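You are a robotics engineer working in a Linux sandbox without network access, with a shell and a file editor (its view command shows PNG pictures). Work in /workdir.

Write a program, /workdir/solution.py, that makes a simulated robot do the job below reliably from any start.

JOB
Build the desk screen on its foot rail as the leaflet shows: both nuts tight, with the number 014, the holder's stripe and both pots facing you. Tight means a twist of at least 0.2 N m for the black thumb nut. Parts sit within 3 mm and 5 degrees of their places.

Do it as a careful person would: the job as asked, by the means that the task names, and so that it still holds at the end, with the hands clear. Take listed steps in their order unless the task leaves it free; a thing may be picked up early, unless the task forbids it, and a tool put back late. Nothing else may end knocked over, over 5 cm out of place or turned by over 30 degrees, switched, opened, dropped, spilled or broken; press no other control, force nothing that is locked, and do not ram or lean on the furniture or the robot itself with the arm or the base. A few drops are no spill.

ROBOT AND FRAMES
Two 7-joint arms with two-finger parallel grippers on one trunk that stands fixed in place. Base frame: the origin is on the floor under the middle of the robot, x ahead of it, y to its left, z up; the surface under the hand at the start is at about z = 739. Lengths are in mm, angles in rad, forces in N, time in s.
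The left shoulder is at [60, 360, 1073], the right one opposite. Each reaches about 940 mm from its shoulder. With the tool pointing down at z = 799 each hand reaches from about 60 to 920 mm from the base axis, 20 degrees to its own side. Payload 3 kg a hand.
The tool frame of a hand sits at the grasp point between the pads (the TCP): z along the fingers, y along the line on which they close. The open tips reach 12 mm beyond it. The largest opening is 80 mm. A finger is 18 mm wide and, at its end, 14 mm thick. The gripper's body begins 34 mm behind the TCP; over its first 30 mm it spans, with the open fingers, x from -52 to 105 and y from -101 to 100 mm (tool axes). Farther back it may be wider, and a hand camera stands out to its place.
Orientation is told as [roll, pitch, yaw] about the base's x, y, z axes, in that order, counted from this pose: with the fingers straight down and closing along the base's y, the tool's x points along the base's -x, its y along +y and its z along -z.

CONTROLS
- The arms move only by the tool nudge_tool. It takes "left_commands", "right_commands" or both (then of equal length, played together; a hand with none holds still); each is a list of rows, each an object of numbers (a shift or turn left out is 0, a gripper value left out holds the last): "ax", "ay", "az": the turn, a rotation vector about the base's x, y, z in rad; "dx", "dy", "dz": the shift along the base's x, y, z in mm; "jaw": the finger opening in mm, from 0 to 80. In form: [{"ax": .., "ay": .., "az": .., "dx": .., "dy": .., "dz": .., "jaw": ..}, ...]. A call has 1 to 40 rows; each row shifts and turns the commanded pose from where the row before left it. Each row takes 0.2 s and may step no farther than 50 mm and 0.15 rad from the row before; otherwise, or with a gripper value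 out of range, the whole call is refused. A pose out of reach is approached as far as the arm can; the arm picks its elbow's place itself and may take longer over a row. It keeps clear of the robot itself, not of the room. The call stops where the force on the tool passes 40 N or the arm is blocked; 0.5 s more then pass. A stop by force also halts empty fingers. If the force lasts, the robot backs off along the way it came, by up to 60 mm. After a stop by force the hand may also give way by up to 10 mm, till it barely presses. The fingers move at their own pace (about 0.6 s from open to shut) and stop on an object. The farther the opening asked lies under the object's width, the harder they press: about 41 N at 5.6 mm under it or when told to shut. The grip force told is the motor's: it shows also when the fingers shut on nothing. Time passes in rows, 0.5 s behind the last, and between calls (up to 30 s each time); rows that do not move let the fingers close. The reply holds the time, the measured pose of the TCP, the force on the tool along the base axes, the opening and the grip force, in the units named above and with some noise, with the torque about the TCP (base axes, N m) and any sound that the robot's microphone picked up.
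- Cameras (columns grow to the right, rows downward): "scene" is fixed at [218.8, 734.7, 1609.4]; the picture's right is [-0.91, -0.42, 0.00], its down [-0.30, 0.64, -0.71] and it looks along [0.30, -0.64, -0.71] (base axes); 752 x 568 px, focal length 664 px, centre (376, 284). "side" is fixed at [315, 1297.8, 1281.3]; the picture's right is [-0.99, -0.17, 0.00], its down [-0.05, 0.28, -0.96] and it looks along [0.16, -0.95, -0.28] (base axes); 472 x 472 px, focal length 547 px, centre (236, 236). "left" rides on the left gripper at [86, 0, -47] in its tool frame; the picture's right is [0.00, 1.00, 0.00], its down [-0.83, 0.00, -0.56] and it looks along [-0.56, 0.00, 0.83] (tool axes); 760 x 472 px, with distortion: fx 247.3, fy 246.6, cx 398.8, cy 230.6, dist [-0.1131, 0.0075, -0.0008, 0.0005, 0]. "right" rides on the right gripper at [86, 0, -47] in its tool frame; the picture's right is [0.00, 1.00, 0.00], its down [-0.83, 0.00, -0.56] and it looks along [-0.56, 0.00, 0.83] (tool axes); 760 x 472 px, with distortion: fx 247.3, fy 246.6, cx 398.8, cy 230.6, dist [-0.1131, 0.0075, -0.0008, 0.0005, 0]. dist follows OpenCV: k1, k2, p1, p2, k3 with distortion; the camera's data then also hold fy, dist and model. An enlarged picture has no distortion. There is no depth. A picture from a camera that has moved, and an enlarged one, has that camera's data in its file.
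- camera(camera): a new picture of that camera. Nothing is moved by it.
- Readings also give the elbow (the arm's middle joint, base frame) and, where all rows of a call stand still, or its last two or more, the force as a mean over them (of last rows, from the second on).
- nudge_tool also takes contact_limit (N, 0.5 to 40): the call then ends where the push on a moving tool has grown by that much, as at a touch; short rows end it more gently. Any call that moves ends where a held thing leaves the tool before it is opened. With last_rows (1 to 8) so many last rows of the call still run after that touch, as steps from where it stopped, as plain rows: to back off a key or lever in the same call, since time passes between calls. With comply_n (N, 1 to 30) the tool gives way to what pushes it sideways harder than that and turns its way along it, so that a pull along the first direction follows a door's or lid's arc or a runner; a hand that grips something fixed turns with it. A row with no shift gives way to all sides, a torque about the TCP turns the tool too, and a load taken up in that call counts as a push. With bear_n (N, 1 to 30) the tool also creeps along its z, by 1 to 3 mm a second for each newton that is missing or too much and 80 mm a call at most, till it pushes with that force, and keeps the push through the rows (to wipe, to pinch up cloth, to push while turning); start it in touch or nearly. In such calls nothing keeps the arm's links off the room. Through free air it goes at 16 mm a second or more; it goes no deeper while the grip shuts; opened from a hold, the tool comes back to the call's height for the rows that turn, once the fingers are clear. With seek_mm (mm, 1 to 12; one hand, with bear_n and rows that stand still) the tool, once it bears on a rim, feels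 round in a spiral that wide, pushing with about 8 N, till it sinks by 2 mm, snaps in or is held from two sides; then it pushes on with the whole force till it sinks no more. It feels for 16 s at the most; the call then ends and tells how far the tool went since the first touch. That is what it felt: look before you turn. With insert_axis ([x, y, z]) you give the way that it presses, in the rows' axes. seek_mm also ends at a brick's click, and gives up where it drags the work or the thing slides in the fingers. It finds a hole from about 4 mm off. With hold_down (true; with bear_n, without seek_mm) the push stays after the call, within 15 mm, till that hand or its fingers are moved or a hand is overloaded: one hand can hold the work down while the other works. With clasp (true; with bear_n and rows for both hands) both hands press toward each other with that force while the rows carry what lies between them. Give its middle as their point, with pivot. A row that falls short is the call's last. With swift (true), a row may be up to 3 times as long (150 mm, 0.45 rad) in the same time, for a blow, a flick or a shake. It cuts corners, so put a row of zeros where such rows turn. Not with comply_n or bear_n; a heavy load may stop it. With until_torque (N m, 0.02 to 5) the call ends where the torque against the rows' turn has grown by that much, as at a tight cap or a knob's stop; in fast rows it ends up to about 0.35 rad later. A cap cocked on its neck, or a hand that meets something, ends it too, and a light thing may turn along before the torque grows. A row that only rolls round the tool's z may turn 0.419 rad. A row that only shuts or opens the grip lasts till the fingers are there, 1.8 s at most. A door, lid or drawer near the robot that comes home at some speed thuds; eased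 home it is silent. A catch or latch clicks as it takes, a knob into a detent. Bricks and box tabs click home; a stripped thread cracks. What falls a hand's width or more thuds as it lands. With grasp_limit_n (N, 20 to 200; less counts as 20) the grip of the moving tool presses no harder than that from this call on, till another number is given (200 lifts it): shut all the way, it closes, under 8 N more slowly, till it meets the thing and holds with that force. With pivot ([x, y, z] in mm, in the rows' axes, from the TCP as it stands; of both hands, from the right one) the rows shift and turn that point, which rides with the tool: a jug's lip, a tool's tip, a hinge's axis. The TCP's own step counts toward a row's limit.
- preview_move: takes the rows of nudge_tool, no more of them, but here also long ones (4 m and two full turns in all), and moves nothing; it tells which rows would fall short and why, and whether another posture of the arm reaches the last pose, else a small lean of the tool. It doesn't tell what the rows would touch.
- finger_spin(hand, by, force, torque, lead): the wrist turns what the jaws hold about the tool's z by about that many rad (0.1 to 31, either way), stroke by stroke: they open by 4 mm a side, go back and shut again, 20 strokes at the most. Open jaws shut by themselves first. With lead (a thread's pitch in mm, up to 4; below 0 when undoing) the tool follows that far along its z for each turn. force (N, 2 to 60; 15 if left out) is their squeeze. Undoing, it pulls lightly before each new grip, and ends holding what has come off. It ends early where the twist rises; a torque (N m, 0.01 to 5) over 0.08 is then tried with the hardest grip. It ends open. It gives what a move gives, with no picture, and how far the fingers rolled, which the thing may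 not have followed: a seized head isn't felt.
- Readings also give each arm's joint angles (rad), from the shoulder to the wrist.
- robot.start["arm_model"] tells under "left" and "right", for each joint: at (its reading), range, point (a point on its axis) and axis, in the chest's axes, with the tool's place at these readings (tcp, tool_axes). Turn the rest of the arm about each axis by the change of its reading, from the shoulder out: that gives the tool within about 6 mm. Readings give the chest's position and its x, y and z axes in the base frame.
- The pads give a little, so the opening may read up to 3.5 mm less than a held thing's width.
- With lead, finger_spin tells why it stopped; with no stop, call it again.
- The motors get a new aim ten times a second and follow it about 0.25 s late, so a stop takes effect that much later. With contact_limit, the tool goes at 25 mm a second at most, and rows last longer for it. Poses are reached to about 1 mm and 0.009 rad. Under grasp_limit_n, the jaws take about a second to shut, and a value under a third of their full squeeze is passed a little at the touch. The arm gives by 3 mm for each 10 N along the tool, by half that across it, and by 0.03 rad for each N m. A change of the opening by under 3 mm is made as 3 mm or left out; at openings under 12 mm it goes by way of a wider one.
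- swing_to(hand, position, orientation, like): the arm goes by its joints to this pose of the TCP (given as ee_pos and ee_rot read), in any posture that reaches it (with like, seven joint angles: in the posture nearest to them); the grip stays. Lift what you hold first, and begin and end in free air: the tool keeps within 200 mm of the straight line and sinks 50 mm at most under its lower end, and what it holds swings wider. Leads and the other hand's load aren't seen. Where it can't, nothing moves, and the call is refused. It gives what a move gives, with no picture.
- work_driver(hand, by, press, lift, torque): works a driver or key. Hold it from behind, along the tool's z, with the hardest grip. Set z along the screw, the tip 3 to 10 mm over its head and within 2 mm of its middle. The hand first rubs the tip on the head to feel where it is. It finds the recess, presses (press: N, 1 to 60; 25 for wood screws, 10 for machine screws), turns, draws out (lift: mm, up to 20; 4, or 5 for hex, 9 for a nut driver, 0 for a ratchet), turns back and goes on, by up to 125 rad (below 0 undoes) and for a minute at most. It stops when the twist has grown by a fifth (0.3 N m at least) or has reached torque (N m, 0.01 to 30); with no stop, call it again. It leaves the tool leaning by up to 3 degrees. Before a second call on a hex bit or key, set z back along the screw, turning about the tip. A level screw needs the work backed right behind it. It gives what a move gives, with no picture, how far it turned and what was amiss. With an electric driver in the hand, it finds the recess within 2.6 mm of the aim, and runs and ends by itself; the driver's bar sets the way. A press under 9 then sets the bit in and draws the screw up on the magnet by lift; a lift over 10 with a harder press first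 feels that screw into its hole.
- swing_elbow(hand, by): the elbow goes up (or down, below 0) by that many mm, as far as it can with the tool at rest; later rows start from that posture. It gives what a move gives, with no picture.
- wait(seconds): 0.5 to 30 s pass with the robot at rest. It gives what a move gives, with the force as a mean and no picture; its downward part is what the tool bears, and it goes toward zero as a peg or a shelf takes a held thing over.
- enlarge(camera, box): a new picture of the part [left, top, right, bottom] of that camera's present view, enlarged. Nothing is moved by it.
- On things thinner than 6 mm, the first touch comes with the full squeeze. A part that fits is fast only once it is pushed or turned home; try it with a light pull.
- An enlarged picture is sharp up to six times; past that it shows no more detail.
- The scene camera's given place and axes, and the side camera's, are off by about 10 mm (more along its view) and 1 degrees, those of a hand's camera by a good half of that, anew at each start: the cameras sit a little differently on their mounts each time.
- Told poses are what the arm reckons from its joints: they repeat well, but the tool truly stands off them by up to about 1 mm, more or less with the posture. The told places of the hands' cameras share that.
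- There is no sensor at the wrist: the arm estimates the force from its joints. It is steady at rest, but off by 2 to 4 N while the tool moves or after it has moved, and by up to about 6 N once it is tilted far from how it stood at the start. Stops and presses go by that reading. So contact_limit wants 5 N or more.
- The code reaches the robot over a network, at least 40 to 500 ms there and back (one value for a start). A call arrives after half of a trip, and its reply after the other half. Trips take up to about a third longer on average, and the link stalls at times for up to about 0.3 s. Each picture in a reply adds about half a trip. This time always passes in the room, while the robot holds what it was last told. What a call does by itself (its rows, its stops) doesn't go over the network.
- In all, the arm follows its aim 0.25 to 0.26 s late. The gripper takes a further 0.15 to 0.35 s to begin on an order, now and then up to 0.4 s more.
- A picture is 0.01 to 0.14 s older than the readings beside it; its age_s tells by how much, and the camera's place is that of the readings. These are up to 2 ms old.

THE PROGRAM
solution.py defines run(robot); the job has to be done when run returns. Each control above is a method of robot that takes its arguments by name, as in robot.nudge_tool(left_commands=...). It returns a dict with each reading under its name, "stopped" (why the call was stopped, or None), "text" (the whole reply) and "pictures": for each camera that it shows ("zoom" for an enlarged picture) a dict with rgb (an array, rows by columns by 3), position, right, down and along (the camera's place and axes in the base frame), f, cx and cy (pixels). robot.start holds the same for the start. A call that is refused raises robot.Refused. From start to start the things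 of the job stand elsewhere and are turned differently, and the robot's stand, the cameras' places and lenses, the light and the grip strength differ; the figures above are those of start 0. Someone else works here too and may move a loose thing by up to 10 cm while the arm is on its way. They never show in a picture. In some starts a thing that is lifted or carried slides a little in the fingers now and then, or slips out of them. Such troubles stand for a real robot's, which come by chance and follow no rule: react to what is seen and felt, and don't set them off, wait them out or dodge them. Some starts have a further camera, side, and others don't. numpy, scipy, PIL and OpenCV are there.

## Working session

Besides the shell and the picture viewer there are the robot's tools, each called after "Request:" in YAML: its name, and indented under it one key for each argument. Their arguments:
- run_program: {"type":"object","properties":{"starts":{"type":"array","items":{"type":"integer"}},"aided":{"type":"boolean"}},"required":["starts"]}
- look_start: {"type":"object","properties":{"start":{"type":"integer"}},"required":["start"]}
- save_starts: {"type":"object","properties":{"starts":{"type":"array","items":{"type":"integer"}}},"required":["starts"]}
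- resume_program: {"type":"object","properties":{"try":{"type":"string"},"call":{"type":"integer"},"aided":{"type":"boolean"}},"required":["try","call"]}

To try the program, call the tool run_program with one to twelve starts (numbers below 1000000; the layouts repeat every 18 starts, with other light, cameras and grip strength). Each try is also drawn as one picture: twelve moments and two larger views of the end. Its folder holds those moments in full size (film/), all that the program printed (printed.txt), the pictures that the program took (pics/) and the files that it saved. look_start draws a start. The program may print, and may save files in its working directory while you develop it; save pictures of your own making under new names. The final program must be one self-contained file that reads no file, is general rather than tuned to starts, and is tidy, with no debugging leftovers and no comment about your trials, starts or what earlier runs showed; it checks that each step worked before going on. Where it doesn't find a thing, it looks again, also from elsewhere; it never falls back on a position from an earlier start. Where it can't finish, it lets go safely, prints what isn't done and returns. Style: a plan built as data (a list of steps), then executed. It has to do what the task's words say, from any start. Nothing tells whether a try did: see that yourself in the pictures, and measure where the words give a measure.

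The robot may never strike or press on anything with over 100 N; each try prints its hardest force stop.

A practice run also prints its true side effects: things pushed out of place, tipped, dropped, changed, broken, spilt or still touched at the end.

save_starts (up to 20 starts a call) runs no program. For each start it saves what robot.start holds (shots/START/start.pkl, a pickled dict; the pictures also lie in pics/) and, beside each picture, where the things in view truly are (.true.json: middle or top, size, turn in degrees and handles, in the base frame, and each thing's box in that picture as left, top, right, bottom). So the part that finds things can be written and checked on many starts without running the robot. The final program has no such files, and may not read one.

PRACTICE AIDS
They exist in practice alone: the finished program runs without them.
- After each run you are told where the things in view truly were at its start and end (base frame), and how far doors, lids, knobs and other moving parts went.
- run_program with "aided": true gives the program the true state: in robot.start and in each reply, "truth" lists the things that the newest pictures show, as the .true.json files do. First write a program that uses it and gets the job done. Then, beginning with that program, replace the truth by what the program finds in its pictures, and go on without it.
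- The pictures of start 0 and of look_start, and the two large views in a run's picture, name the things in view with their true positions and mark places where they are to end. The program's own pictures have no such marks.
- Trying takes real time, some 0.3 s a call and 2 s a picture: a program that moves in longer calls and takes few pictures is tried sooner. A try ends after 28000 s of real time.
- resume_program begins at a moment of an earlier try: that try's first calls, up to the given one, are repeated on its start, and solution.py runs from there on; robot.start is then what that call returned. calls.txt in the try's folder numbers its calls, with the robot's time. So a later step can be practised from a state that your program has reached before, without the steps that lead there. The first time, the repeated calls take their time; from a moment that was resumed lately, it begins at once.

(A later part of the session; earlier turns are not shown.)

```bash
cd /workdir; python3 -c "
import json
for s in range(18):
    d=json.load(open(f'shots/{s}/pics/000_scene.true.json'))
    print('---',s)
    for t in d['things']:
        print(t['name'][:18].ljust(18),t['centre'],t['size'],t['yaw'],t['tilt'],t['foot_top_z'])
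" | cut -c1-120 | head -330
python3 -c "
import numpy, scipy, cv2, PIL; print(numpy.__version__, scipy.__version__, cv2.__version__, PIL.__version__)
import importlib
for m in ['matplotlib','mujoco','sklearn','torch','numba','skimage']:
    try: importlib.import_module(m); print(m,'yes')
    except Exception as e: print(m,'no')
"; which gcc g++ cc
```

```text
--- 0
grooved post       [614.0, -480.0, 871.0] [34.0, 25.0, 263.0] 180.0 0 [739.0, 1002.0]
grooved post       [644.0, -410.0, 871.0] [34.0, 25.0, 263.0] 63.0 0 [739.0, 1002.0]
cloth panel        [607.0, 304.0, 798.0] [414.0, 13.0, 101.0] 0.0 0 [748.0, 849.0]
cloth panel        [607.0, 229.0, 798.0] [414.0, 13.0, 101.0] 0.0 0 [748.0, 849.0]
pocket rail        [448.0, -55.0, 755.0] [414.0, 24.0, 32.0] -101.0 0 [739.0, 771.0]
green pen cup      [424.0, -415.0, 779.0] [59.0, 55.0, 80.0] 70.0 0 [739.0, 819.0]
orange clip caddy  [717.0, -234.0, 759.0] [59.0, 55.0, 40.0] -57.0 0 [739.0, 780.0]
top rail           [394.0, -66.0, 747.0] [473.0, 28.0, 15.0] -101.0 0 [739.0, 754.0]
blue number holder [487.0, -142.0, 752.0] [140.0, 25.0, 29.0] -76.0 90 [739.0, 765.0]
figure zero tile   [349.0, 71.0, 771.0] [38.0, 6.0, 55.0] -104.0 0 [744.0, 799.0]
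figure one tile    [334.0, 9.0, 771.0] [28.0, 6.0, 55.0] -104.0 0 [744.0, 799.0]
figure four tile   [366.0, 138.0, 771.0] [42.0, 6.0, 55.0] -104.0 0 [744.0, 799.0]
black thumb nut    [456.0, -264.0, 748.0] [30.0, 30.0, 17.0] -9.0 0 [739.0, 756.0]
black thumb nut    [606.0, -591.0, 748.0] [30.0, 30.0, 17.0] 126.0 0 [739.0, 756.0]
post board         [534.0, -477.0, 755.0] [148.0, 74.0, 32.0] -102.0 0 [739.0, 771.0]
holder rest        [309.0, -172.0, 761.0] [148.0, 42.0, 17.0] -102.0 90 [739.0, 782.0]
--- 1
grooved post       [591.0, -45.0, 868.0] [32.0, 24.0, 251.0] -119.0 0 [743.0, 994.0]
grooved post       [750.0, -389.0, 881.0] [32.0, 24.0, 251.0] 3.0 0 [755.0, 1006.0]
cloth panel        [687.0, 422.0, 799.0] [396.0, 12.0, 96.0] 3.0 0 [751.0, 847.0]
cloth panel        [690.0, 351.0, 799.0] [396.0, 12.0, 96.0] 3.0 0 [751.0, 847.0]
pocket rail        [540.0, 20.0, 758.0] [396.0, 23.0, 30.0] -100.0 0 [743.0, 773.0]
green pen cup      [354.0, -418.0, 781.0] [57.0, 53.0, 76.0] -63.0 0 [743.0, 819.0]
orange clip caddy  [522.0, -466.0, 762.0] [57.0, 53.0, 39.0] 128.0 0 [743.0, 781.0]
top rail           [491.0, 59.0, 750.0] [453.0, 26.0, 14.0] -96.0 0 [743.0, 757.0]
blue number holder [598.0, 58.0, 756.0] [134.0, 24.0, 27.0] -94.0 180 [743.0, 770.0]
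figure zero tile   [431.0, 194.0, 773.0] [37.0, 6.0, 53.0] -104.0 0 [747.0, 800.0]
figure one tile    [417.0, 135.0, 773.0] [26.0, 6.0, 53.0] -104.0 0 [747.0, 800.0]
figure four tile   [447.0, 258.0, 773.0] [41.0, 6.0, 53.0] -104.0 0 [747.0, 800.0]
black thumb nut    [483.0, -224.0, 751.0] [28.0, 28.0, 16.0] 74.0 0 [743.0, 759.0]
black thumb nut    [360.0, -253.0, 751.0] [28.0, 28.0, 16.0] 64.0 0 [743.0, 759.0]
tile stand         [431.0, 194.0, 750.0] [193.0, 37.0, 15.0] -104.0 0 [743.0, 758.0]
post board         [721.0, -391.0, 758.0] [142.0, 71.0, 30.0] -78.0 0 [743.0, 773.0]
--- 2
grooved post       [568.0, -117.0, 854.0] [30.0, 22.0, 229.0] -146.0 0 [740.0, 969.0]
grooved post       [614.0, -224.0, 751.0] [30.0, 22.0, 229.0] -66.0 90 [740.0, 762.0]
cloth panel        [513.0, 416.0, 791.0] [361.0, 11.0, 88.0] 28.0 0 [747.0, 835.0]
cloth panel        [544.0, 359.0, 791.0] [361.0, 11.0, 88.0] 28.0 0 [747.0, 835.0]
pocket rail        [498.0, 16.0, 753.0] [361.0, 21.0, 28.0] -80.0 0 [740.0, 767.0]
green pen cup      [708.0, -36.0, 774.0] [52.0, 48.0, 69.0] 167.0 0 [740.0, 809.0]
orange clip caddy  [622.0, -397.0, 757.0] [52.0, 48.0, 35.0] 65.0 0 [740.0, 775.0]
top rail           [442.0, 24.0, 746.0] [412.0, 24.0, 13.0] -81.0 0 [740.0, 753.0]
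blue number holder [555.0, 72.0, 751.0] [122.0, 22.0, 25.0] -96.0 90 [740.0, 762.0]
figure zero tile   [351.0, 146.0, 767.0] [33.0, 6.0, 48.0] -72.0 0 [743.0, 791.0]
figure one tile    [368.0, 93.0, 767.0] [24.0, 6.0, 48.0] -72.0 0 [743.0, 791.0]
figure four tile   [333.0, 203.0, 767.0] [37.0, 6.0, 48.0] -72.0 0 [743.0, 791.0]
black thumb nut    [499.0, -259.0, 747.0] [26.0, 26.0, 15.0] -103.0 0 [740.0, 754.0]
black thumb nut    [507.0, -366.0, 747.0] [26.0, 26.0, 15.0] -88.0 0 [740.0, 754.0]
tile stand         [351.0, 146.0, 747.0] [176.0, 33.0, 14.0] -72.0 0 [740.0, 753.0]
post board         [789.0, -184.0, 753.0] [129.0, 65.0, 28.0] -57.0 0 [740.0, 767.0]
--- 3
grooved post       [668.0, -6.0, 778.0] [35.0, 26.0, 267.0] 10.0 82 [742.0, 813.0]
grooved post       [744.0, 39.0, 869.0] [35.0, 26.0, 267.0] 127.0 0 [736.0, 1003.0]
cloth panel        [534.0, 555.0, 795.0] [421.0, 13.0, 102.0] 24.0 0 [744.0, 847.0]
cloth panel        [564.0, 486.0, 795.0] [421.0, 13.0, 102.0] 24.0 0 [744.0, 847.0]
pocket rail        [564.0, 150.0, 752.0] [421.0, 25.0, 32.0] -78.0 0 [736.0, 768.0]
green pen cup      [608.0, -213.0, 776.0] [60.0, 56.0, 81.0] 27.0 0 [736.0, 816.0]
orange clip caddy  [494.0, -161.0, 756.0] [60.0, 56.0, 41.0] 75.0 0 [736.0, 777.0]
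top rail           [493.0, 147.0, 743.0] [481.0, 28.0, 15.0] -80.0 0 [736.0, 751.0]
blue number holder [637.0, 13.0, 749.0] [142.0, 26.0, 29.0] 115.0 90 [736.0, 761.0]
figure zero tile   [414.0, 233.0, 768.0] [39.0, 6.0, 56.0] -81.0 0 [740.0, 796.0]
figure one tile    [424.0, 169.0, 768.0] [28.0, 6.0, 56.0] -81.0 0 [740.0, 796.0]
figure four tile   [403.0, 302.0, 768.0] [43.0, 6.0, 56.0] -81.0 0 [740.0, 796.0]
black thumb nut    [613.0, -331.0, 744.0] [30.0, 30.0, 17.0] 167.0 0 [736.0, 753.0]
black thumb nut    [641.0, -132.0, 744.0] [30.0, 30.0, 17.0] -31.0 0 [736.0, 753.0]
tile stand         [414.0, 233.0, 744.0] [205.0, 39.0, 16.0] -81.0 0 [736.0, 752.0]
holder rest        [455.0, 8.0, 744.0] [151.0, 43.0, 17.0] -80.0 0 [736.0, 753.0]
--- 4
grooved post       [442.0, -432.0, 870.0] [32.0, 24.0, 248.0] 161.0 0 [746.0, 994.0]
grooved post       [587.0, -538.0, 870.0] [32.0, 24.0, 248.0] -87.0 0 [746.0, 994.0]
cloth panel        [612.0, 294.0, 802.0] [391.0, 12.0, 95.0] -10.0 0 [754.0, 849.0]
cloth panel        [600.0, 225.0, 802.0] [391.0, 12.0, 95.0] -10.0 0 [754.0, 849.0]
pocket rail        [515.0, -35.0, 761.0] [391.0, 23.0, 30.0] -107.0 0 [746.0, 776.0]
green pen cup      [316.0, -464.0, 783.0] [56.0, 52.0, 75.0] -46.0 0 [746.0, 821.0]
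orange clip caddy  [785.0, -410.0, 765.0] [56.0, 52.0, 38.0] -131.0 0 [746.0, 784.0]
top rail           [397.0, -99.0, 753.0] [447.0, 26.0, 14.0] -97.0 0 [746.0, 760.0]
blue number holder [325.0, -150.0, 764.0] [132.0, 24.0, 27.0] -99.0 0 [751.0, 778.0]
figure zero tile   [357.0, 83.0, 776.0] [36.0, 6.0, 52.0] -104.0 0 [750.0, 802.0]
figure one tile    [342.0, 25.0, 776.0] [26.0, 6.0, 52.0] -104.0 0 [750.0, 802.0]
figure four tile   [372.0, 147.0, 776.0] [40.0, 6.0, 52.0] -104.0 0 [750.0, 802.0]
black thumb nut    [678.0, -340.0, 754.0] [28.0, 28.0, 16.0] -63.0 0 [746.0, 762.0]
black thumb nut    [735.0, -252.0, 754.0] [28.0, 28.0, 16.0] -68.0 0 [746.0, 762.0]
post board         [591.0, -439.0, 761.0] [140.0, 70.0, 30.0] -97.0 0 [746.0, 776.0]
tile stand         [357.0, 83.0, 753.0] [190.0, 36.0, 15.0] -104.0 0 [746.0, 761.0]
--- 5
grooved post       [744.0, 19.0, 874.0] [34.0, 26.0, 264.0] -26.0 0 [742.0, 1005.0]
grooved post       [480.0, -280.0, 874.0] [34.0, 26.0, 264.0] -91.0 0 [742.0, 1005.0]
cloth panel        [526.0, 590.0, 801.0] [415.0, 13.0, 101.0] 8.0 0 [750.0, 851.0]
cloth panel        [537.0, 516.0, 801.0] [415.0, 13.0, 101.0] 8.0 0 [750.0, 851.0]
pocket rail        [467.0, 179.0, 758.0] [415.0, 24.0, 32.0] -88.0 0 [742.0, 774.0]
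green pen cup      [547.0, -31.0, 782.0] [60.0, 56.0, 80.0] 13.0 0 [742.0, 822.0]
orange clip caddy  [674.0, -318.0, 762.0] [60.0, 56.0, 40.0] -124.0 0 [742.0, 782.0]
top rail           [407.0, 161.0, 749.0] [474.0, 28.0, 15.0] -87.0 0 [742.0, 757.0]
blue number holder [608.0, 113.0, 761.0] [140.0, 26.0, 29.0] -20.0 7 [738.0, 785.0]
figure zero tile   [326.0, 260.0, 774.0] [38.0, 6.0, 55.0] -84.0 0 [746.0, 801.0]
figure one tile    [332.0, 197.0, 774.0] [28.0, 6.0, 55.0] -84.0 0 [746.0, 801.0]
figure four tile   [319.0, 329.0, 774.0] [43.0, 6.0, 55.0] -84.0 0 [746.0, 801.0]
black thumb nut    [502.0, -166.0, 750.0] [30.0, 30.0, 17.0] 180.0 0 [742.0, 759.0]
black thumb nut    [377.0, -301.0, 750.0] [30.0, 30.0, 17.0] -152.0 0 [742.0, 759.0]
post board         [688.0, -66.0, 758.0] [149.0, 74.0, 32.0] -100.0 0 [742.0, 774.0]
holder rest        [353.0, 21.0, 750.0] [149.0, 43.0, 17.0] -86.0 0 [742.0, 759.0]
--- 6
grooved post       [352.0, -284.0, 863.0] [30.0, 23.0, 235.0] -7.0 0 [745.0, 981.0]
grooved post       [443.0, -450.0, 863.0] [30.0, 23.0, 235.0] 128.0 0 [745.0, 981.0]
cloth panel        [538.0, 380.0, 798.0] [371.0, 11.0, 90.0] -27.0 0 [753.0, 843.0]
cloth panel        [508.0, 321.0, 798.0] [371.0, 11.0, 90.0] -27.0 0 [753.0, 843.0]
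pocket rail        [493.0, -4.0, 760.0] [371.0, 22.0, 29.0] 71.0 0 [745.0, 774.0]
green pen cup      [720.0, -88.0, 781.0] [53.0, 50.0, 71.0] 112.0 0 [745.0, 817.0]
orange clip caddy  [593.0, -140.0, 763.0] [53.0, 50.0, 36.0] 158.0 0 [745.0, 781.0]
top rail           [383.0, -21.0, 752.0] [424.0, 25.0, 13.0] -92.0 0 [745.0, 759.0]
blue number holder [447.0, -277.0, 758.0] [125.0, 23.0, 26.0] -66.0 0 [745.0, 771.0]
figure zero tile   [321.0, 87.0, 774.0] [34.0, 6.0, 49.0] -88.0 0 [749.0, 799.0]
figure one tile    [322.0, 30.0, 774.0] [25.0, 6.0, 49.0] -88.0 0 [749.0, 799.0]
figure four tile   [319.0, 149.0, 774.0] [38.0, 6.0, 49.0] -88.0 0 [749.0, 799.0]
black thumb nut    [479.0, -389.0, 753.0] [27.0, 27.0, 15.0] -5.0 0 [745.0, 761.0]
black thumb nut    [378.0, -466.0, 753.0] [27.0, 27.0, 15.0] 84.0 0 [745.0, 761.0]
post board         [567.0, -364.0, 760.0] [133.0, 67.0, 29.0] -96.0 0 [745.0, 774.0]
desk screen leafle [871.0, 262.0, 883.0] [435.0, 200.0, 275.0] -96.0 0 [745.0, 1020.0]
--- 7
grooved post       [668.0, -155.0, 865.0] [34.0, 25.0, 263.0] 157.0 0 [733.0, 996.0]
grooved post       [469.0, -454.0, 865.0] [34.0, 25.0, 263.0] 123.0 0 [733.0, 996.0]
cloth panel        [440.0, 449.0, 792.0] [414.0, 13.0, 101.0] 14.0 0 [742.0, 843.0]
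cloth panel        [458.0, 377.0, 792.0] [414.0, 13.0, 101.0] 14.0 0 [742.0, 843.0]
pocket rail        [471.0, 62.0, 749.0] [414.0, 24.0, 32.0] -77.0 0 [733.0, 765.0]
green pen cup      [671.0, -42.0, 773.0] [59.0, 55.0, 80.0] 46.0 0 [733.0, 813.0]
orange clip caddy  [808.0, -96.0, 754.0] [59.0, 55.0, 40.0] -142.0 0 [733.0, 774.0]
top rail           [395.0, -14.0, 741.0] [473.0, 28.0, 15.0] -80.0 0 [733.0, 748.0]
blue number holder [364.0, -183.0, 753.0] [140.0, 25.0, 29.0] -83.0 0 [739.0, 767.0]
figure zero tile   [306.0, 93.0, 765.0] [38.0, 6.0, 55.0] -84.0 0 [738.0, 793.0]
figure one tile    [313.0, 29.0, 765.0] [28.0, 6.0, 55.0] -84.0 0 [738.0, 793.0]
figure four tile   [298.0, 161.0, 765.0] [42.0, 6.0, 55.0] -84.0 0 [738.0, 793.0]
black thumb nut    [521.0, -180.0, 742.0] [30.0, 30.0, 17.0] 79.0 0 [733.0, 750.0]
black thumb nut    [642.0, -459.0, 742.0] [30.0, 30.0, 17.0] 162.0 0 [733.0, 750.0]
desk screen leafle [784.0, 419.0, 866.0] [420.0, 193.0, 265.0] -81.0 0 [733.0, 999.0]
panel stand        [449.0, 413.0, 750.0] [127.0, 259.0, 34.0] -76.0 0 [733.0, 767.0]
--- 8
grooved post       [528.0, -131.0, 871.0] [32.0, 24.0, 245.0] 175.0 0 [748.0, 994.0]
grooved post       [610.0, -328.0, 871.0] [32.0, 24.0, 245.0] 56.0 0 [748.0, 994.0]
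cloth panel        [659.0, 442.0, 803.0] [387.0, 12.0, 94.0] 2.0 0 [756.0, 850.0]
cloth panel        [661.0, 372.0, 803.0] [387.0, 12.0, 94.0] 2.0 0 [756.0, 850.0]
pocket rail        [762.0, -14.0, 763.0] [387.0, 23.0, 30.0] -111.0 0 [748.0, 778.0]
green pen cup      [814.0, -312.0, 786.0] [55.0, 52.0, 74.0] 111.0 0 [748.0, 823.0]
orange clip caddy  [579.0, -21.0, 767.0] [55.0, 52.0, 38.0] -104.0 0 [748.0, 786.0]
top rail           [513.0, 81.0, 755.0] [442.0, 26.0, 14.0] -96.0 0 [748.0, 762.0]
blue number holder [652.0, 130.0, 762.0] [131.0, 24.0, 27.0] -106.0 0 [748.0, 775.0]
figure zero tile   [475.0, 232.0, 778.0] [36.0, 6.0, 52.0] -94.0 0 [752.0, 804.0]
figure one tile    [471.0, 173.0, 778.0] [26.0, 6.0, 52.0] -94.0 0 [752.0, 804.0]
figure four tile   [479.0, 296.0, 778.0] [40.0, 6.0, 52.0] -94.0 0 [752.0, 804.0]
black thumb nut    [530.0, -303.0, 756.0] [28.0, 28.0, 16.0] 163.0 0 [748.0, 764.0]
black thumb nut    [440.0, -152.0, 756.0] [28.0, 28.0, 16.0] -156.0 0 [748.0, 764.0]
tile stand         [475.0, 232.0, 756.0] [188.0, 36.0, 15.0] -94.0 0 [748.0, 763.0]
holder rest        [439.0, -22.0, 756.0] [139.0, 40.0, 16.0] -96.0 0 [748.0, 764.0]
--- 9
grooved post       [564.0, -303.0, 870.0] [32.0, 24.0, 246.0] -89.0 0 [747.0, 992.0]
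grooved post       [685.0, -196.0, 870.0] [32.0, 24.0, 246.0] -24.0 0 [747.0, 992.0]
cloth panel        [515.0, 560.0, 802.0] [387.0, 12.0, 94.0] 20.0 0 [755.0, 849.0]
cloth panel        [539.0, 495.0, 802.0] [387.0, 12.0, 94.0] 20.0 0 [755.0, 849.0]
pocket rail        [579.0, 2.0, 762.0] [387.0, 23.0, 30.0] 98.0 0 [747.0, 777.0]
green pen cup      [721.0, 116.0, 784.0] [56.0, 52.0, 74.0] 96.0 0 [747.0, 821.0]
orange clip caddy  [860.0, -287.0, 766.0] [56.0, 52.0, 38.0] 155.0 0 [747.0, 784.0]
top rail           [483.0, 166.0, 754.0] [442.0, 26.0, 14.0] -82.0 0 [747.0, 761.0]
blue number holder [423.0, 45.0, 765.0] [131.0, 24.0, 27.0] -90.0 0 [752.0, 779.0]
figure zero tile   [370.0, 291.0, 777.0] [36.0, 6.0, 52.0] -67.0 0 [751.0, 802.0]
figure one tile    [393.0, 236.0, 777.0] [26.0, 6.0, 52.0] -67.0 0 [751.0, 802.0]
figure four tile   [345.0, 351.0, 777.0] [40.0, 6.0, 52.0] -67.0 0 [751.0, 802.0]
black thumb nut    [654.0, -269.0, 755.0] [28.0, 28.0, 16.0] -80.0 0 [747.0, 763.0]
black thumb nut    [444.0, -82.0, 755.0] [28.0, 28.0, 16.0] 75.0 0 [747.0, 763.0]
post board         [739.0, -160.0, 762.0] [139.0, 69.0, 30.0] -79.0 0 [747.0, 777.0]
tile stand         [370.0, 291.0, 754.0] [188.0, 36.0, 15.0] -67.0 0 [747.0, 762.0]
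--- 10
grooved post       [516.0, -326.0, 867.0] [31.0, 24.0, 243.0] -53.0 0 [745.0, 988.0]
grooved post       [644.0, -564.0, 757.0] [31.0, 24.0, 243.0] -1.0 90 [745.0, 769.0]
cloth panel        [640.0, 466.0, 799.0] [383.0, 12.0, 93.0] -13.0 0 [753.0, 846.0]
cloth panel        [625.0, 399.0, 799.0] [383.0, 12.0, 93.0] -13.0 0 [753.0, 846.0]
pocket rail        [747.0, 33.0, 760.0] [383.0, 23.0, 29.0] -76.0 0 [745.0, 774.0]
green pen cup      [557.0, -247.0, 782.0] [55.0, 51.0, 74.0] 119.0 0 [745.0, 819.0]
orange clip caddy  [902.0, -117.0, 764.0] [55.0, 51.0, 37.0] 69.0 0 [745.0, 782.0]
top rail           [551.0, 75.0, 752.0] [437.0, 25.0, 14.0] -101.0 0 [745.0, 759.0]
blue number holder [440.0, -190.0, 763.0] [129.0, 24.0, 26.0] 96.0 0 [750.0, 776.0]
figure zero tile   [451.0, 132.0, 774.0] [35.0, 6.0, 51.0] -87.0 0 [749.0, 800.0]
figure one tile    [454.0, 73.0, 774.0] [25.0, 6.0, 51.0] -87.0 0 [749.0, 800.0]
figure four tile   [449.0, 196.0, 774.0] [39.0, 6.0, 51.0] -87.0 0 [749.0, 800.0]
black thumb nut    [747.0, -217.0, 753.0] [27.0, 27.0, 16.0] 77.0 0 [745.0, 761.0]
black thumb nut    [517.0, -405.0, 753.0] [27.0, 27.0, 16.0] 38.0 0 [745.0, 761.0]
tile stand         [451.0, 132.0, 752.0] [186.0, 35.0, 15.0] -87.0 0 [745.0, 760.0]
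panel stand        [632.0, 433.0, 761.0] [118.0, 239.0, 31.0] -103.0 0 [745.0, 776.0]
--- 11
grooved post       [764.0, -197.0, 866.0] [32.0, 24.0, 250.0] 0.0 0 [741.0, 991.0]
grooved post       [525.0, -430.0, 866.0] [32.0, 24.0, 250.0] 53.0 0 [741.0, 991.0]
cloth panel        [688.0, 333.0, 797.0] [394.0, 12.0, 96.0] -14.0 0 [749.0, 845.0]
cloth panel        [671.0, 265.0, 797.0] [394.0, 12.0, 96.0] -14.0 0 [749.0, 845.0]
pocket rail        [621.0, -26.0, 756.0] [394.0, 23.0, 30.0] -96.0 0 [741.0, 772.0]
green pen cup      [869.0, -136.0, 779.0] [57.0, 53.0, 76.0] 46.0 0 [741.0, 817.0]
orange clip caddy  [444.0, -376.0, 760.0] [57.0, 53.0, 38.0] -20.0 0 [741.0, 780.0]
top rail           [517.0, -51.0, 748.0] [450.0, 26.0, 14.0] -92.0 0 [741.0, 755.0]
blue number holder [399.0, -179.0, 753.0] [133.0, 24.0, 27.0] -97.0 90 [741.0, 766.0]
figure zero tile   [452.0, 58.0, 772.0] [36.0, 6.0, 52.0] -99.0 0 [745.0, 798.0]
figure one tile    [442.0, -2.0, 772.0] [26.0, 6.0, 52.0] -99.0 0 [745.0, 798.0]
figure four tile   [462.0, 123.0, 772.0] [40.0, 6.0, 52.0] -99.0 0 [745.0, 798.0]
black thumb nut    [617.0, -288.0, 749.0] [28.0, 28.0, 16.0] 37.0 0 [741.0, 757.0]
black thumb nut    [551.0, -348.0, 749.0] [28.0, 28.0, 16.0] -86.0 0 [741.0, 757.0]
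panel stand        [680.0, 299.0, 757.0] [121.0, 246.0, 32.0] -104.0 0 [741.0, 774.0]
holder rest        [446.0, -131.0, 749.0] [141.0, 40.0, 16.0] -94.0 0 [741.0, 757.0]
--- 12
grooved post       [585.0, -219.0, 864.0] [30.0, 22.0, 231.0] 109.0 0 [749.0, 980.0]
grooved post       [671.0, -431.0, 864.0] [30.0, 22.0, 231.0] -164.0 0 [749.0, 980.0]
cloth panel        [564.0, 460.0, 800.0] [364.0, 11.0, 89.0] 12.0 0 [756.0, 845.0]
cloth panel        [578.0, 397.0, 800.0] [364.0, 11.0, 89.0] 12.0 0 [756.0, 845.0]
pocket rail        [546.0, 57.0, 763.0] [364.0, 21.0, 28.0] 89.0 0 [749.0, 777.0]
green pen cup      [617.0, -42.0, 784.0] [52.0, 49.0, 70.0] -91.0 0 [749.0, 819.0]
orange clip caddy  [420.0, -289.0, 766.0] [52.0, 49.0, 35.0] 88.0 0 [749.0, 784.0]
top rail           [486.0, 8.0, 755.0] [416.0, 24.0, 13.0] -93.0 0 [749.0, 762.0]
blue number holder [384.0, -104.0, 761.0] [123.0, 22.0, 25.0] 87.0 0 [749.0, 774.0]
figure zero tile   [417.0, 120.0, 777.0] [34.0, 6.0, 48.0] -81.0 0 [752.0, 801.0]
figure one tile    [425.0, 65.0, 777.0] [24.0, 6.0, 48.0] -81.0 0 [752.0, 801.0]
figure four tile   [407.0, 180.0, 777.0] [37.0, 6.0, 48.0] -81.0 0 [752.0, 801.0]
black thumb nut    [495.0, -386.0, 756.0] [26.0, 26.0, 15.0] 45.0 0 [749.0, 764.0]
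black thumb nut    [692.0, -102.0, 756.0] [26.0, 26.0, 15.0] -109.0 0 [749.0, 764.0]
post board         [706.0, -333.0, 763.0] [131.0, 65.0, 28.0] -90.0 0 [749.0, 777.0]
tile stand         [417.0, 120.0, 756.0] [177.0, 34.0, 14.0] -81.0 0 [749.0, 763.0]
--- 13
grooved post       [343.0, -213.0, 870.0] [33.0, 25.0, 255.0] 173.0 0 [742.0, 997.0]
grooved post       [666.0, -37.0, 870.0] [33.0, 25.0, 255.0] 0.0 0 [742.0, 997.0]
cloth panel        [461.0, 529.0, 799.0] [402.0, 12.0, 98.0] 10.0 0 [750.0, 848.0]
cloth panel        [473.0, 458.0, 799.0] [402.0, 12.0, 98.0] 10.0 0 [750.0, 848.0]
pocket rail        [425.0, 77.0, 758.0] [402.0, 24.0, 31.0] -81.0 0 [742.0, 773.0]
green pen cup      [491.0, -193.0, 781.0] [58.0, 54.0, 77.0] -15.0 0 [742.0, 819.0]
orange clip caddy  [550.0, -388.0, 762.0] [58.0, 54.0, 39.0] -95.0 0 [742.0, 781.0]
top rail           [679.0, 142.0, 749.0] [459.0, 27.0, 14.0] -81.0 0 [742.0, 757.0]
blue number holder [335.0, -64.0, 759.0] [136.0, 25.0, 28.0] -91.0 4 [740.0, 778.0]
figure zero tile   [289.0, 266.0, 773.0] [37.0, 6.0, 53.0] -92.0 0 [746.0, 800.0]
figure one tile    [288.0, 204.0, 773.0] [27.0, 6.0, 53.0] -92.0 0 [746.0, 800.0]
figure four tile   [291.0, 333.0, 773.0] [41.0, 6.0, 53.0] -92.0 0 [746.0, 800.0]
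black thumb nut    [623.0, 95.0, 750.0] [29.0, 29.0, 16.0] 90.0 0 [742.0, 759.0]
black thumb nut    [512.0, -283.0, 750.0] [29.0, 29.0, 16.0] 30.0 0 [742.0, 759.0]
post board         [640.0, -225.0, 758.0] [144.0, 72.0, 31.0] -84.0 0 [742.0, 773.0]
desk screen leafle [789.0, 544.0, 880.0] [436.0, 200.0, 275.0] -85.0 0 [742.0, 1017.0]
--- 14
grooved post       [784.0, -135.0, 861.0] [33.0, 24.0, 253.0] -171.0 0 [735.0, 987.0]
grooved post       [655.0, -337.0, 861.0] [33.0, 24.0, 253.0] 36.0 0 [735.0, 987.0]
cloth panel        [431.0, 480.0, 791.0] [398.0, 12.0, 97.0] 22.0 0 [743.0, 840.0]
cloth panel        [459.0, 414.0, 791.0] [398.0, 12.0, 97.0] 22.0 0 [743.0, 840.0]
pocket rail        [516.0, 66.0, 750.0] [398.0, 23.0, 31.0] -74.0 0 [735.0, 765.0]
green pen cup      [735.0, 135.0, 773.0] [57.0, 53.0, 76.0] 8.0 0 [735.0, 811.0]
orange clip caddy  [481.0, -289.0, 754.0] [57.0, 53.0, 39.0] 142.0 0 [735.0, 774.0]
top rail           [454.0, -1.0, 742.0] [455.0, 27.0, 14.0] -79.0 0 [735.0, 749.0]
blue number holder [414.0, -121.0, 754.0] [135.0, 24.0, 28.0] -81.0 0 [740.0, 767.0]
figure zero tile   [363.0, 130.0, 765.0] [37.0, 6.0, 53.0] -77.0 0 [739.0, 792.0]
figure one tile    [377.0, 70.0, 765.0] [27.0, 6.0, 53.0] -77.0 0 [739.0, 792.0]
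figure four tile   [348.0, 194.0, 765.0] [41.0, 6.0, 53.0] -77.0 0 [739.0, 792.0]
black thumb nut    [639.0, -414.0, 743.0] [29.0, 29.0, 16.0] -153.0 0 [735.0, 751.0]
black thumb nut    [579.0, -316.0, 743.0] [29.0, 29.0, 16.0] -127.0 0 [735.0, 751.0]
tile stand         [363.0, 130.0, 742.0] [194.0, 37.0, 15.0] -77.0 0 [735.0, 750.0]
holder rest        [414.0, -121.0, 743.0] [143.0, 41.0, 16.0] -81.0 0 [735.0, 751.0]
--- 15
grooved post       [684.0, -271.0, 868.0] [33.0, 25.0, 258.0] -3.0 0 [739.0, 997.0]
grooved post       [722.0, -364.0, 868.0] [33.0, 25.0, 258.0] 87.0 0 [739.0, 997.0]
cloth panel        [522.0, 513.0, 797.0] [406.0, 12.0, 99.0] 19.0 0 [748.0, 847.0]
cloth panel        [545.0, 444.0, 797.0] [406.0, 12.0, 99.0] 19.0 0 [748.0, 847.0]
pocket rail        [483.0, 109.0, 755.0] [406.0, 24.0, 31.0] -85.0 0 [739.0, 771.0]
green pen cup      [531.0, -190.0, 779.0] [58.0, 54.0, 78.0] -49.0 0 [739.0, 818.0]
orange clip caddy  [714.0, -143.0, 759.0] [58.0, 54.0, 40.0] -168.0 0 [739.0, 779.0]
top rail           [434.0, 37.0, 747.0] [464.0, 27.0, 15.0] -85.0 0 [739.0, 754.0]
blue number holder [366.0, -146.0, 756.0] [137.0, 25.0, 28.0] -111.0 4 [738.0, 774.0]
figure zero tile   [363.0, 163.0, 771.0] [37.0, 6.0, 54.0] -80.0 0 [744.0, 798.0]
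figure one tile    [374.0, 102.0, 771.0] [27.0, 6.0, 54.0] -80.0 0 [744.0, 798.0]
figure four tile   [352.0, 230.0, 771.0] [42.0, 6.0, 54.0] -80.0 0 [744.0, 798.0]
black thumb nut    [440.0, -261.0, 748.0] [29.0, 29.0, 17.0] 78.0 0 [739.0, 756.0]
black thumb nut    [551.0, -68.0, 748.0] [29.0, 29.0, 17.0] 25.0 0 [739.0, 756.0]
post board         [633.0, -314.0, 755.0] [146.0, 73.0, 31.0] -82.0 0 [739.0, 771.0]
tile stand         [363.0, 163.0, 747.0] [198.0, 37.0, 16.0] -80.0 0 [739.0, 755.0]
--- 16
grooved post       [914.0, -351.0, 755.0] [30.0, 22.0, 229.0] -45.0 90 [740.0, 769.0]
grooved post       [646.0, -374.0, 854.0] [30.0, 22.0, 229.0] -9.0 0 [740.0, 969.0]
cloth panel        [477.0, 503.0, 791.0] [361.0, 11.0, 88.0] 13.0 0 [747.0, 835.0]
cloth panel        [491.0, 440.0, 791.0] [361.0, 11.0, 88.0] 13.0 0 [747.0, 835.0]
pocket rail        [595.0, 193.0, 754.0] [361.0, 21.0, 28.0] -69.0 0 [740.0, 768.0]
green pen cup      [548.0, -264.0, 774.0] [52.0, 48.0, 69.0] 61.0 0 [740.0, 809.0]
orange clip caddy  [680.0, -278.0, 757.0] [52.0, 48.0, 35.0] -100.0 0 [740.0, 775.0]
top rail           [511.0, 49.0, 746.0] [413.0, 24.0, 13.0] -76.0 0 [740.0, 753.0]
blue number holder [476.0, -106.0, 757.0] [122.0, 22.0, 25.0] -71.0 0 [744.0, 769.0]
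figure zero tile   [423.0, 106.0, 768.0] [33.0, 6.0, 48.0] -66.0 0 [743.0, 792.0]
figure one tile    [446.0, 55.0, 768.0] [24.0, 6.0, 48.0] -66.0 0 [743.0, 792.0]
figure four tile   [399.0, 161.0, 768.0] [37.0, 6.0, 48.0] -66.0 0 [743.0, 792.0]
black thumb nut    [846.0, 37.0, 747.0] [26.0, 26.0, 15.0] -163.0 0 [740.0, 755.0]
black thumb nut    [826.0, -382.0, 747.0] [26.0, 26.0, 15.0] -74.0 0 [740.0, 755.0]
holder rest        [476.0, -106.0, 747.0] [129.0, 37.0, 15.0] -71.0 0 [740.0, 755.0]
panel stand        [484.0, 471.0, 755.0] [111.0, 226.0, 30.0] -77.0 0 [740.0, 769.0]
--- 17
grooved post       [706.0, -221.0, 859.0] [30.0, 23.0, 234.0] -57.0 0 [742.0, 975.0]
grooved post       [388.0, -232.0, 859.0] [30.0, 23.0, 234.0] -20.0 0 [742.0, 975.0]
cloth panel        [722.0, 354.0, 794.0] [368.0, 11.0, 90.0] -26.0 0 [749.0, 839.0]
cloth panel        [693.0, 295.0, 794.0] [368.0, 11.0, 90.0] -26.0 0 [749.0, 839.0]
pocket rail        [569.0, 62.0, 756.0] [368.0, 22.0, 28.0] -111.0 0 [742.0, 770.0]
green pen cup      [505.0, -432.0, 777.0] [53.0, 49.0, 71.0] -62.0 0 [742.0, 812.0]
orange clip caddy  [387.0, -334.0, 760.0] [53.0, 49.0, 36.0] -81.0 0 [742.0, 778.0]
top rail           [471.0, 9.0, 748.0] [421.0, 25.0, 13.0] -106.0 0 [742.0, 755.0]
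blue number holder [395.0, -4.0, 759.0] [125.0, 23.0, 25.0] -110.0 0 [746.0, 772.0]
figure zero tile   [449.0, 178.0, 770.0] [34.0, 6.0, 49.0] -103.0 0 [745.0, 795.0]
figure one tile    [436.0, 122.0, 770.0] [25.0, 6.0, 49.0] -103.0 0 [745.0, 795.0]
figure four tile   [462.0, 237.0, 770.0] [38.0, 6.0, 49.0] -103.0 0 [745.0, 795.0]
black thumb nut    [443.0, -254.0, 749.0] [26.0, 26.0, 15.0] 134.0 0 [742.0, 757.0]
black thumb nut    [594.0, -152.0, 749.0] [26.0, 26.0, 15.0] 111.0 0 [742.0, 757.0]
tile stand         [449.0, 178.0, 749.0] [179.0, 34.0, 14.0] -103.0 0 [742.0, 756.0]
holder rest        [395.0, -4.0, 749.0] [132.0, 38.0, 15.0] -110.0 0 [742.0, 757.0]
2.3.5 1.16.1 4.12.0 12.3.0
matplotlib no
mujoco yes
sklearn no
torch no
numba no
skimage nowhich: no gcc in (/usr/local/sbin:/usr/local/bin:/usr/sbin:/usr/bin:/sbin:/bin)
which: no g++ in (/usr/local/sbin:/usr/local/bin:/usr/sbin:/usr/bin:/sbin:/bin)
which: no cc in (/usr/local/sbin:/usr/local/bin:/usr/sbin:/usr/bin:/sbin:/bin)
```

```bash
cd /workdir; mkdir -p tmp; python3 -c "
import cv2, numpy as np
for g in range(3):
    ims=[cv2.imread(f'shots/{s}/pics/000_scene.png') for s in range(g*6,g*6+6)]
    ims=[cv2.resize(i,(752,568)) for i in ims]
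    cv2.imwrite(f'tmp/sc{g}.png',np.vstack([np.hstack(ims[:2]),np.hstack(ims[2:4]),np.hstack(ims[4:])]))
"
```

```text
(no output)
```

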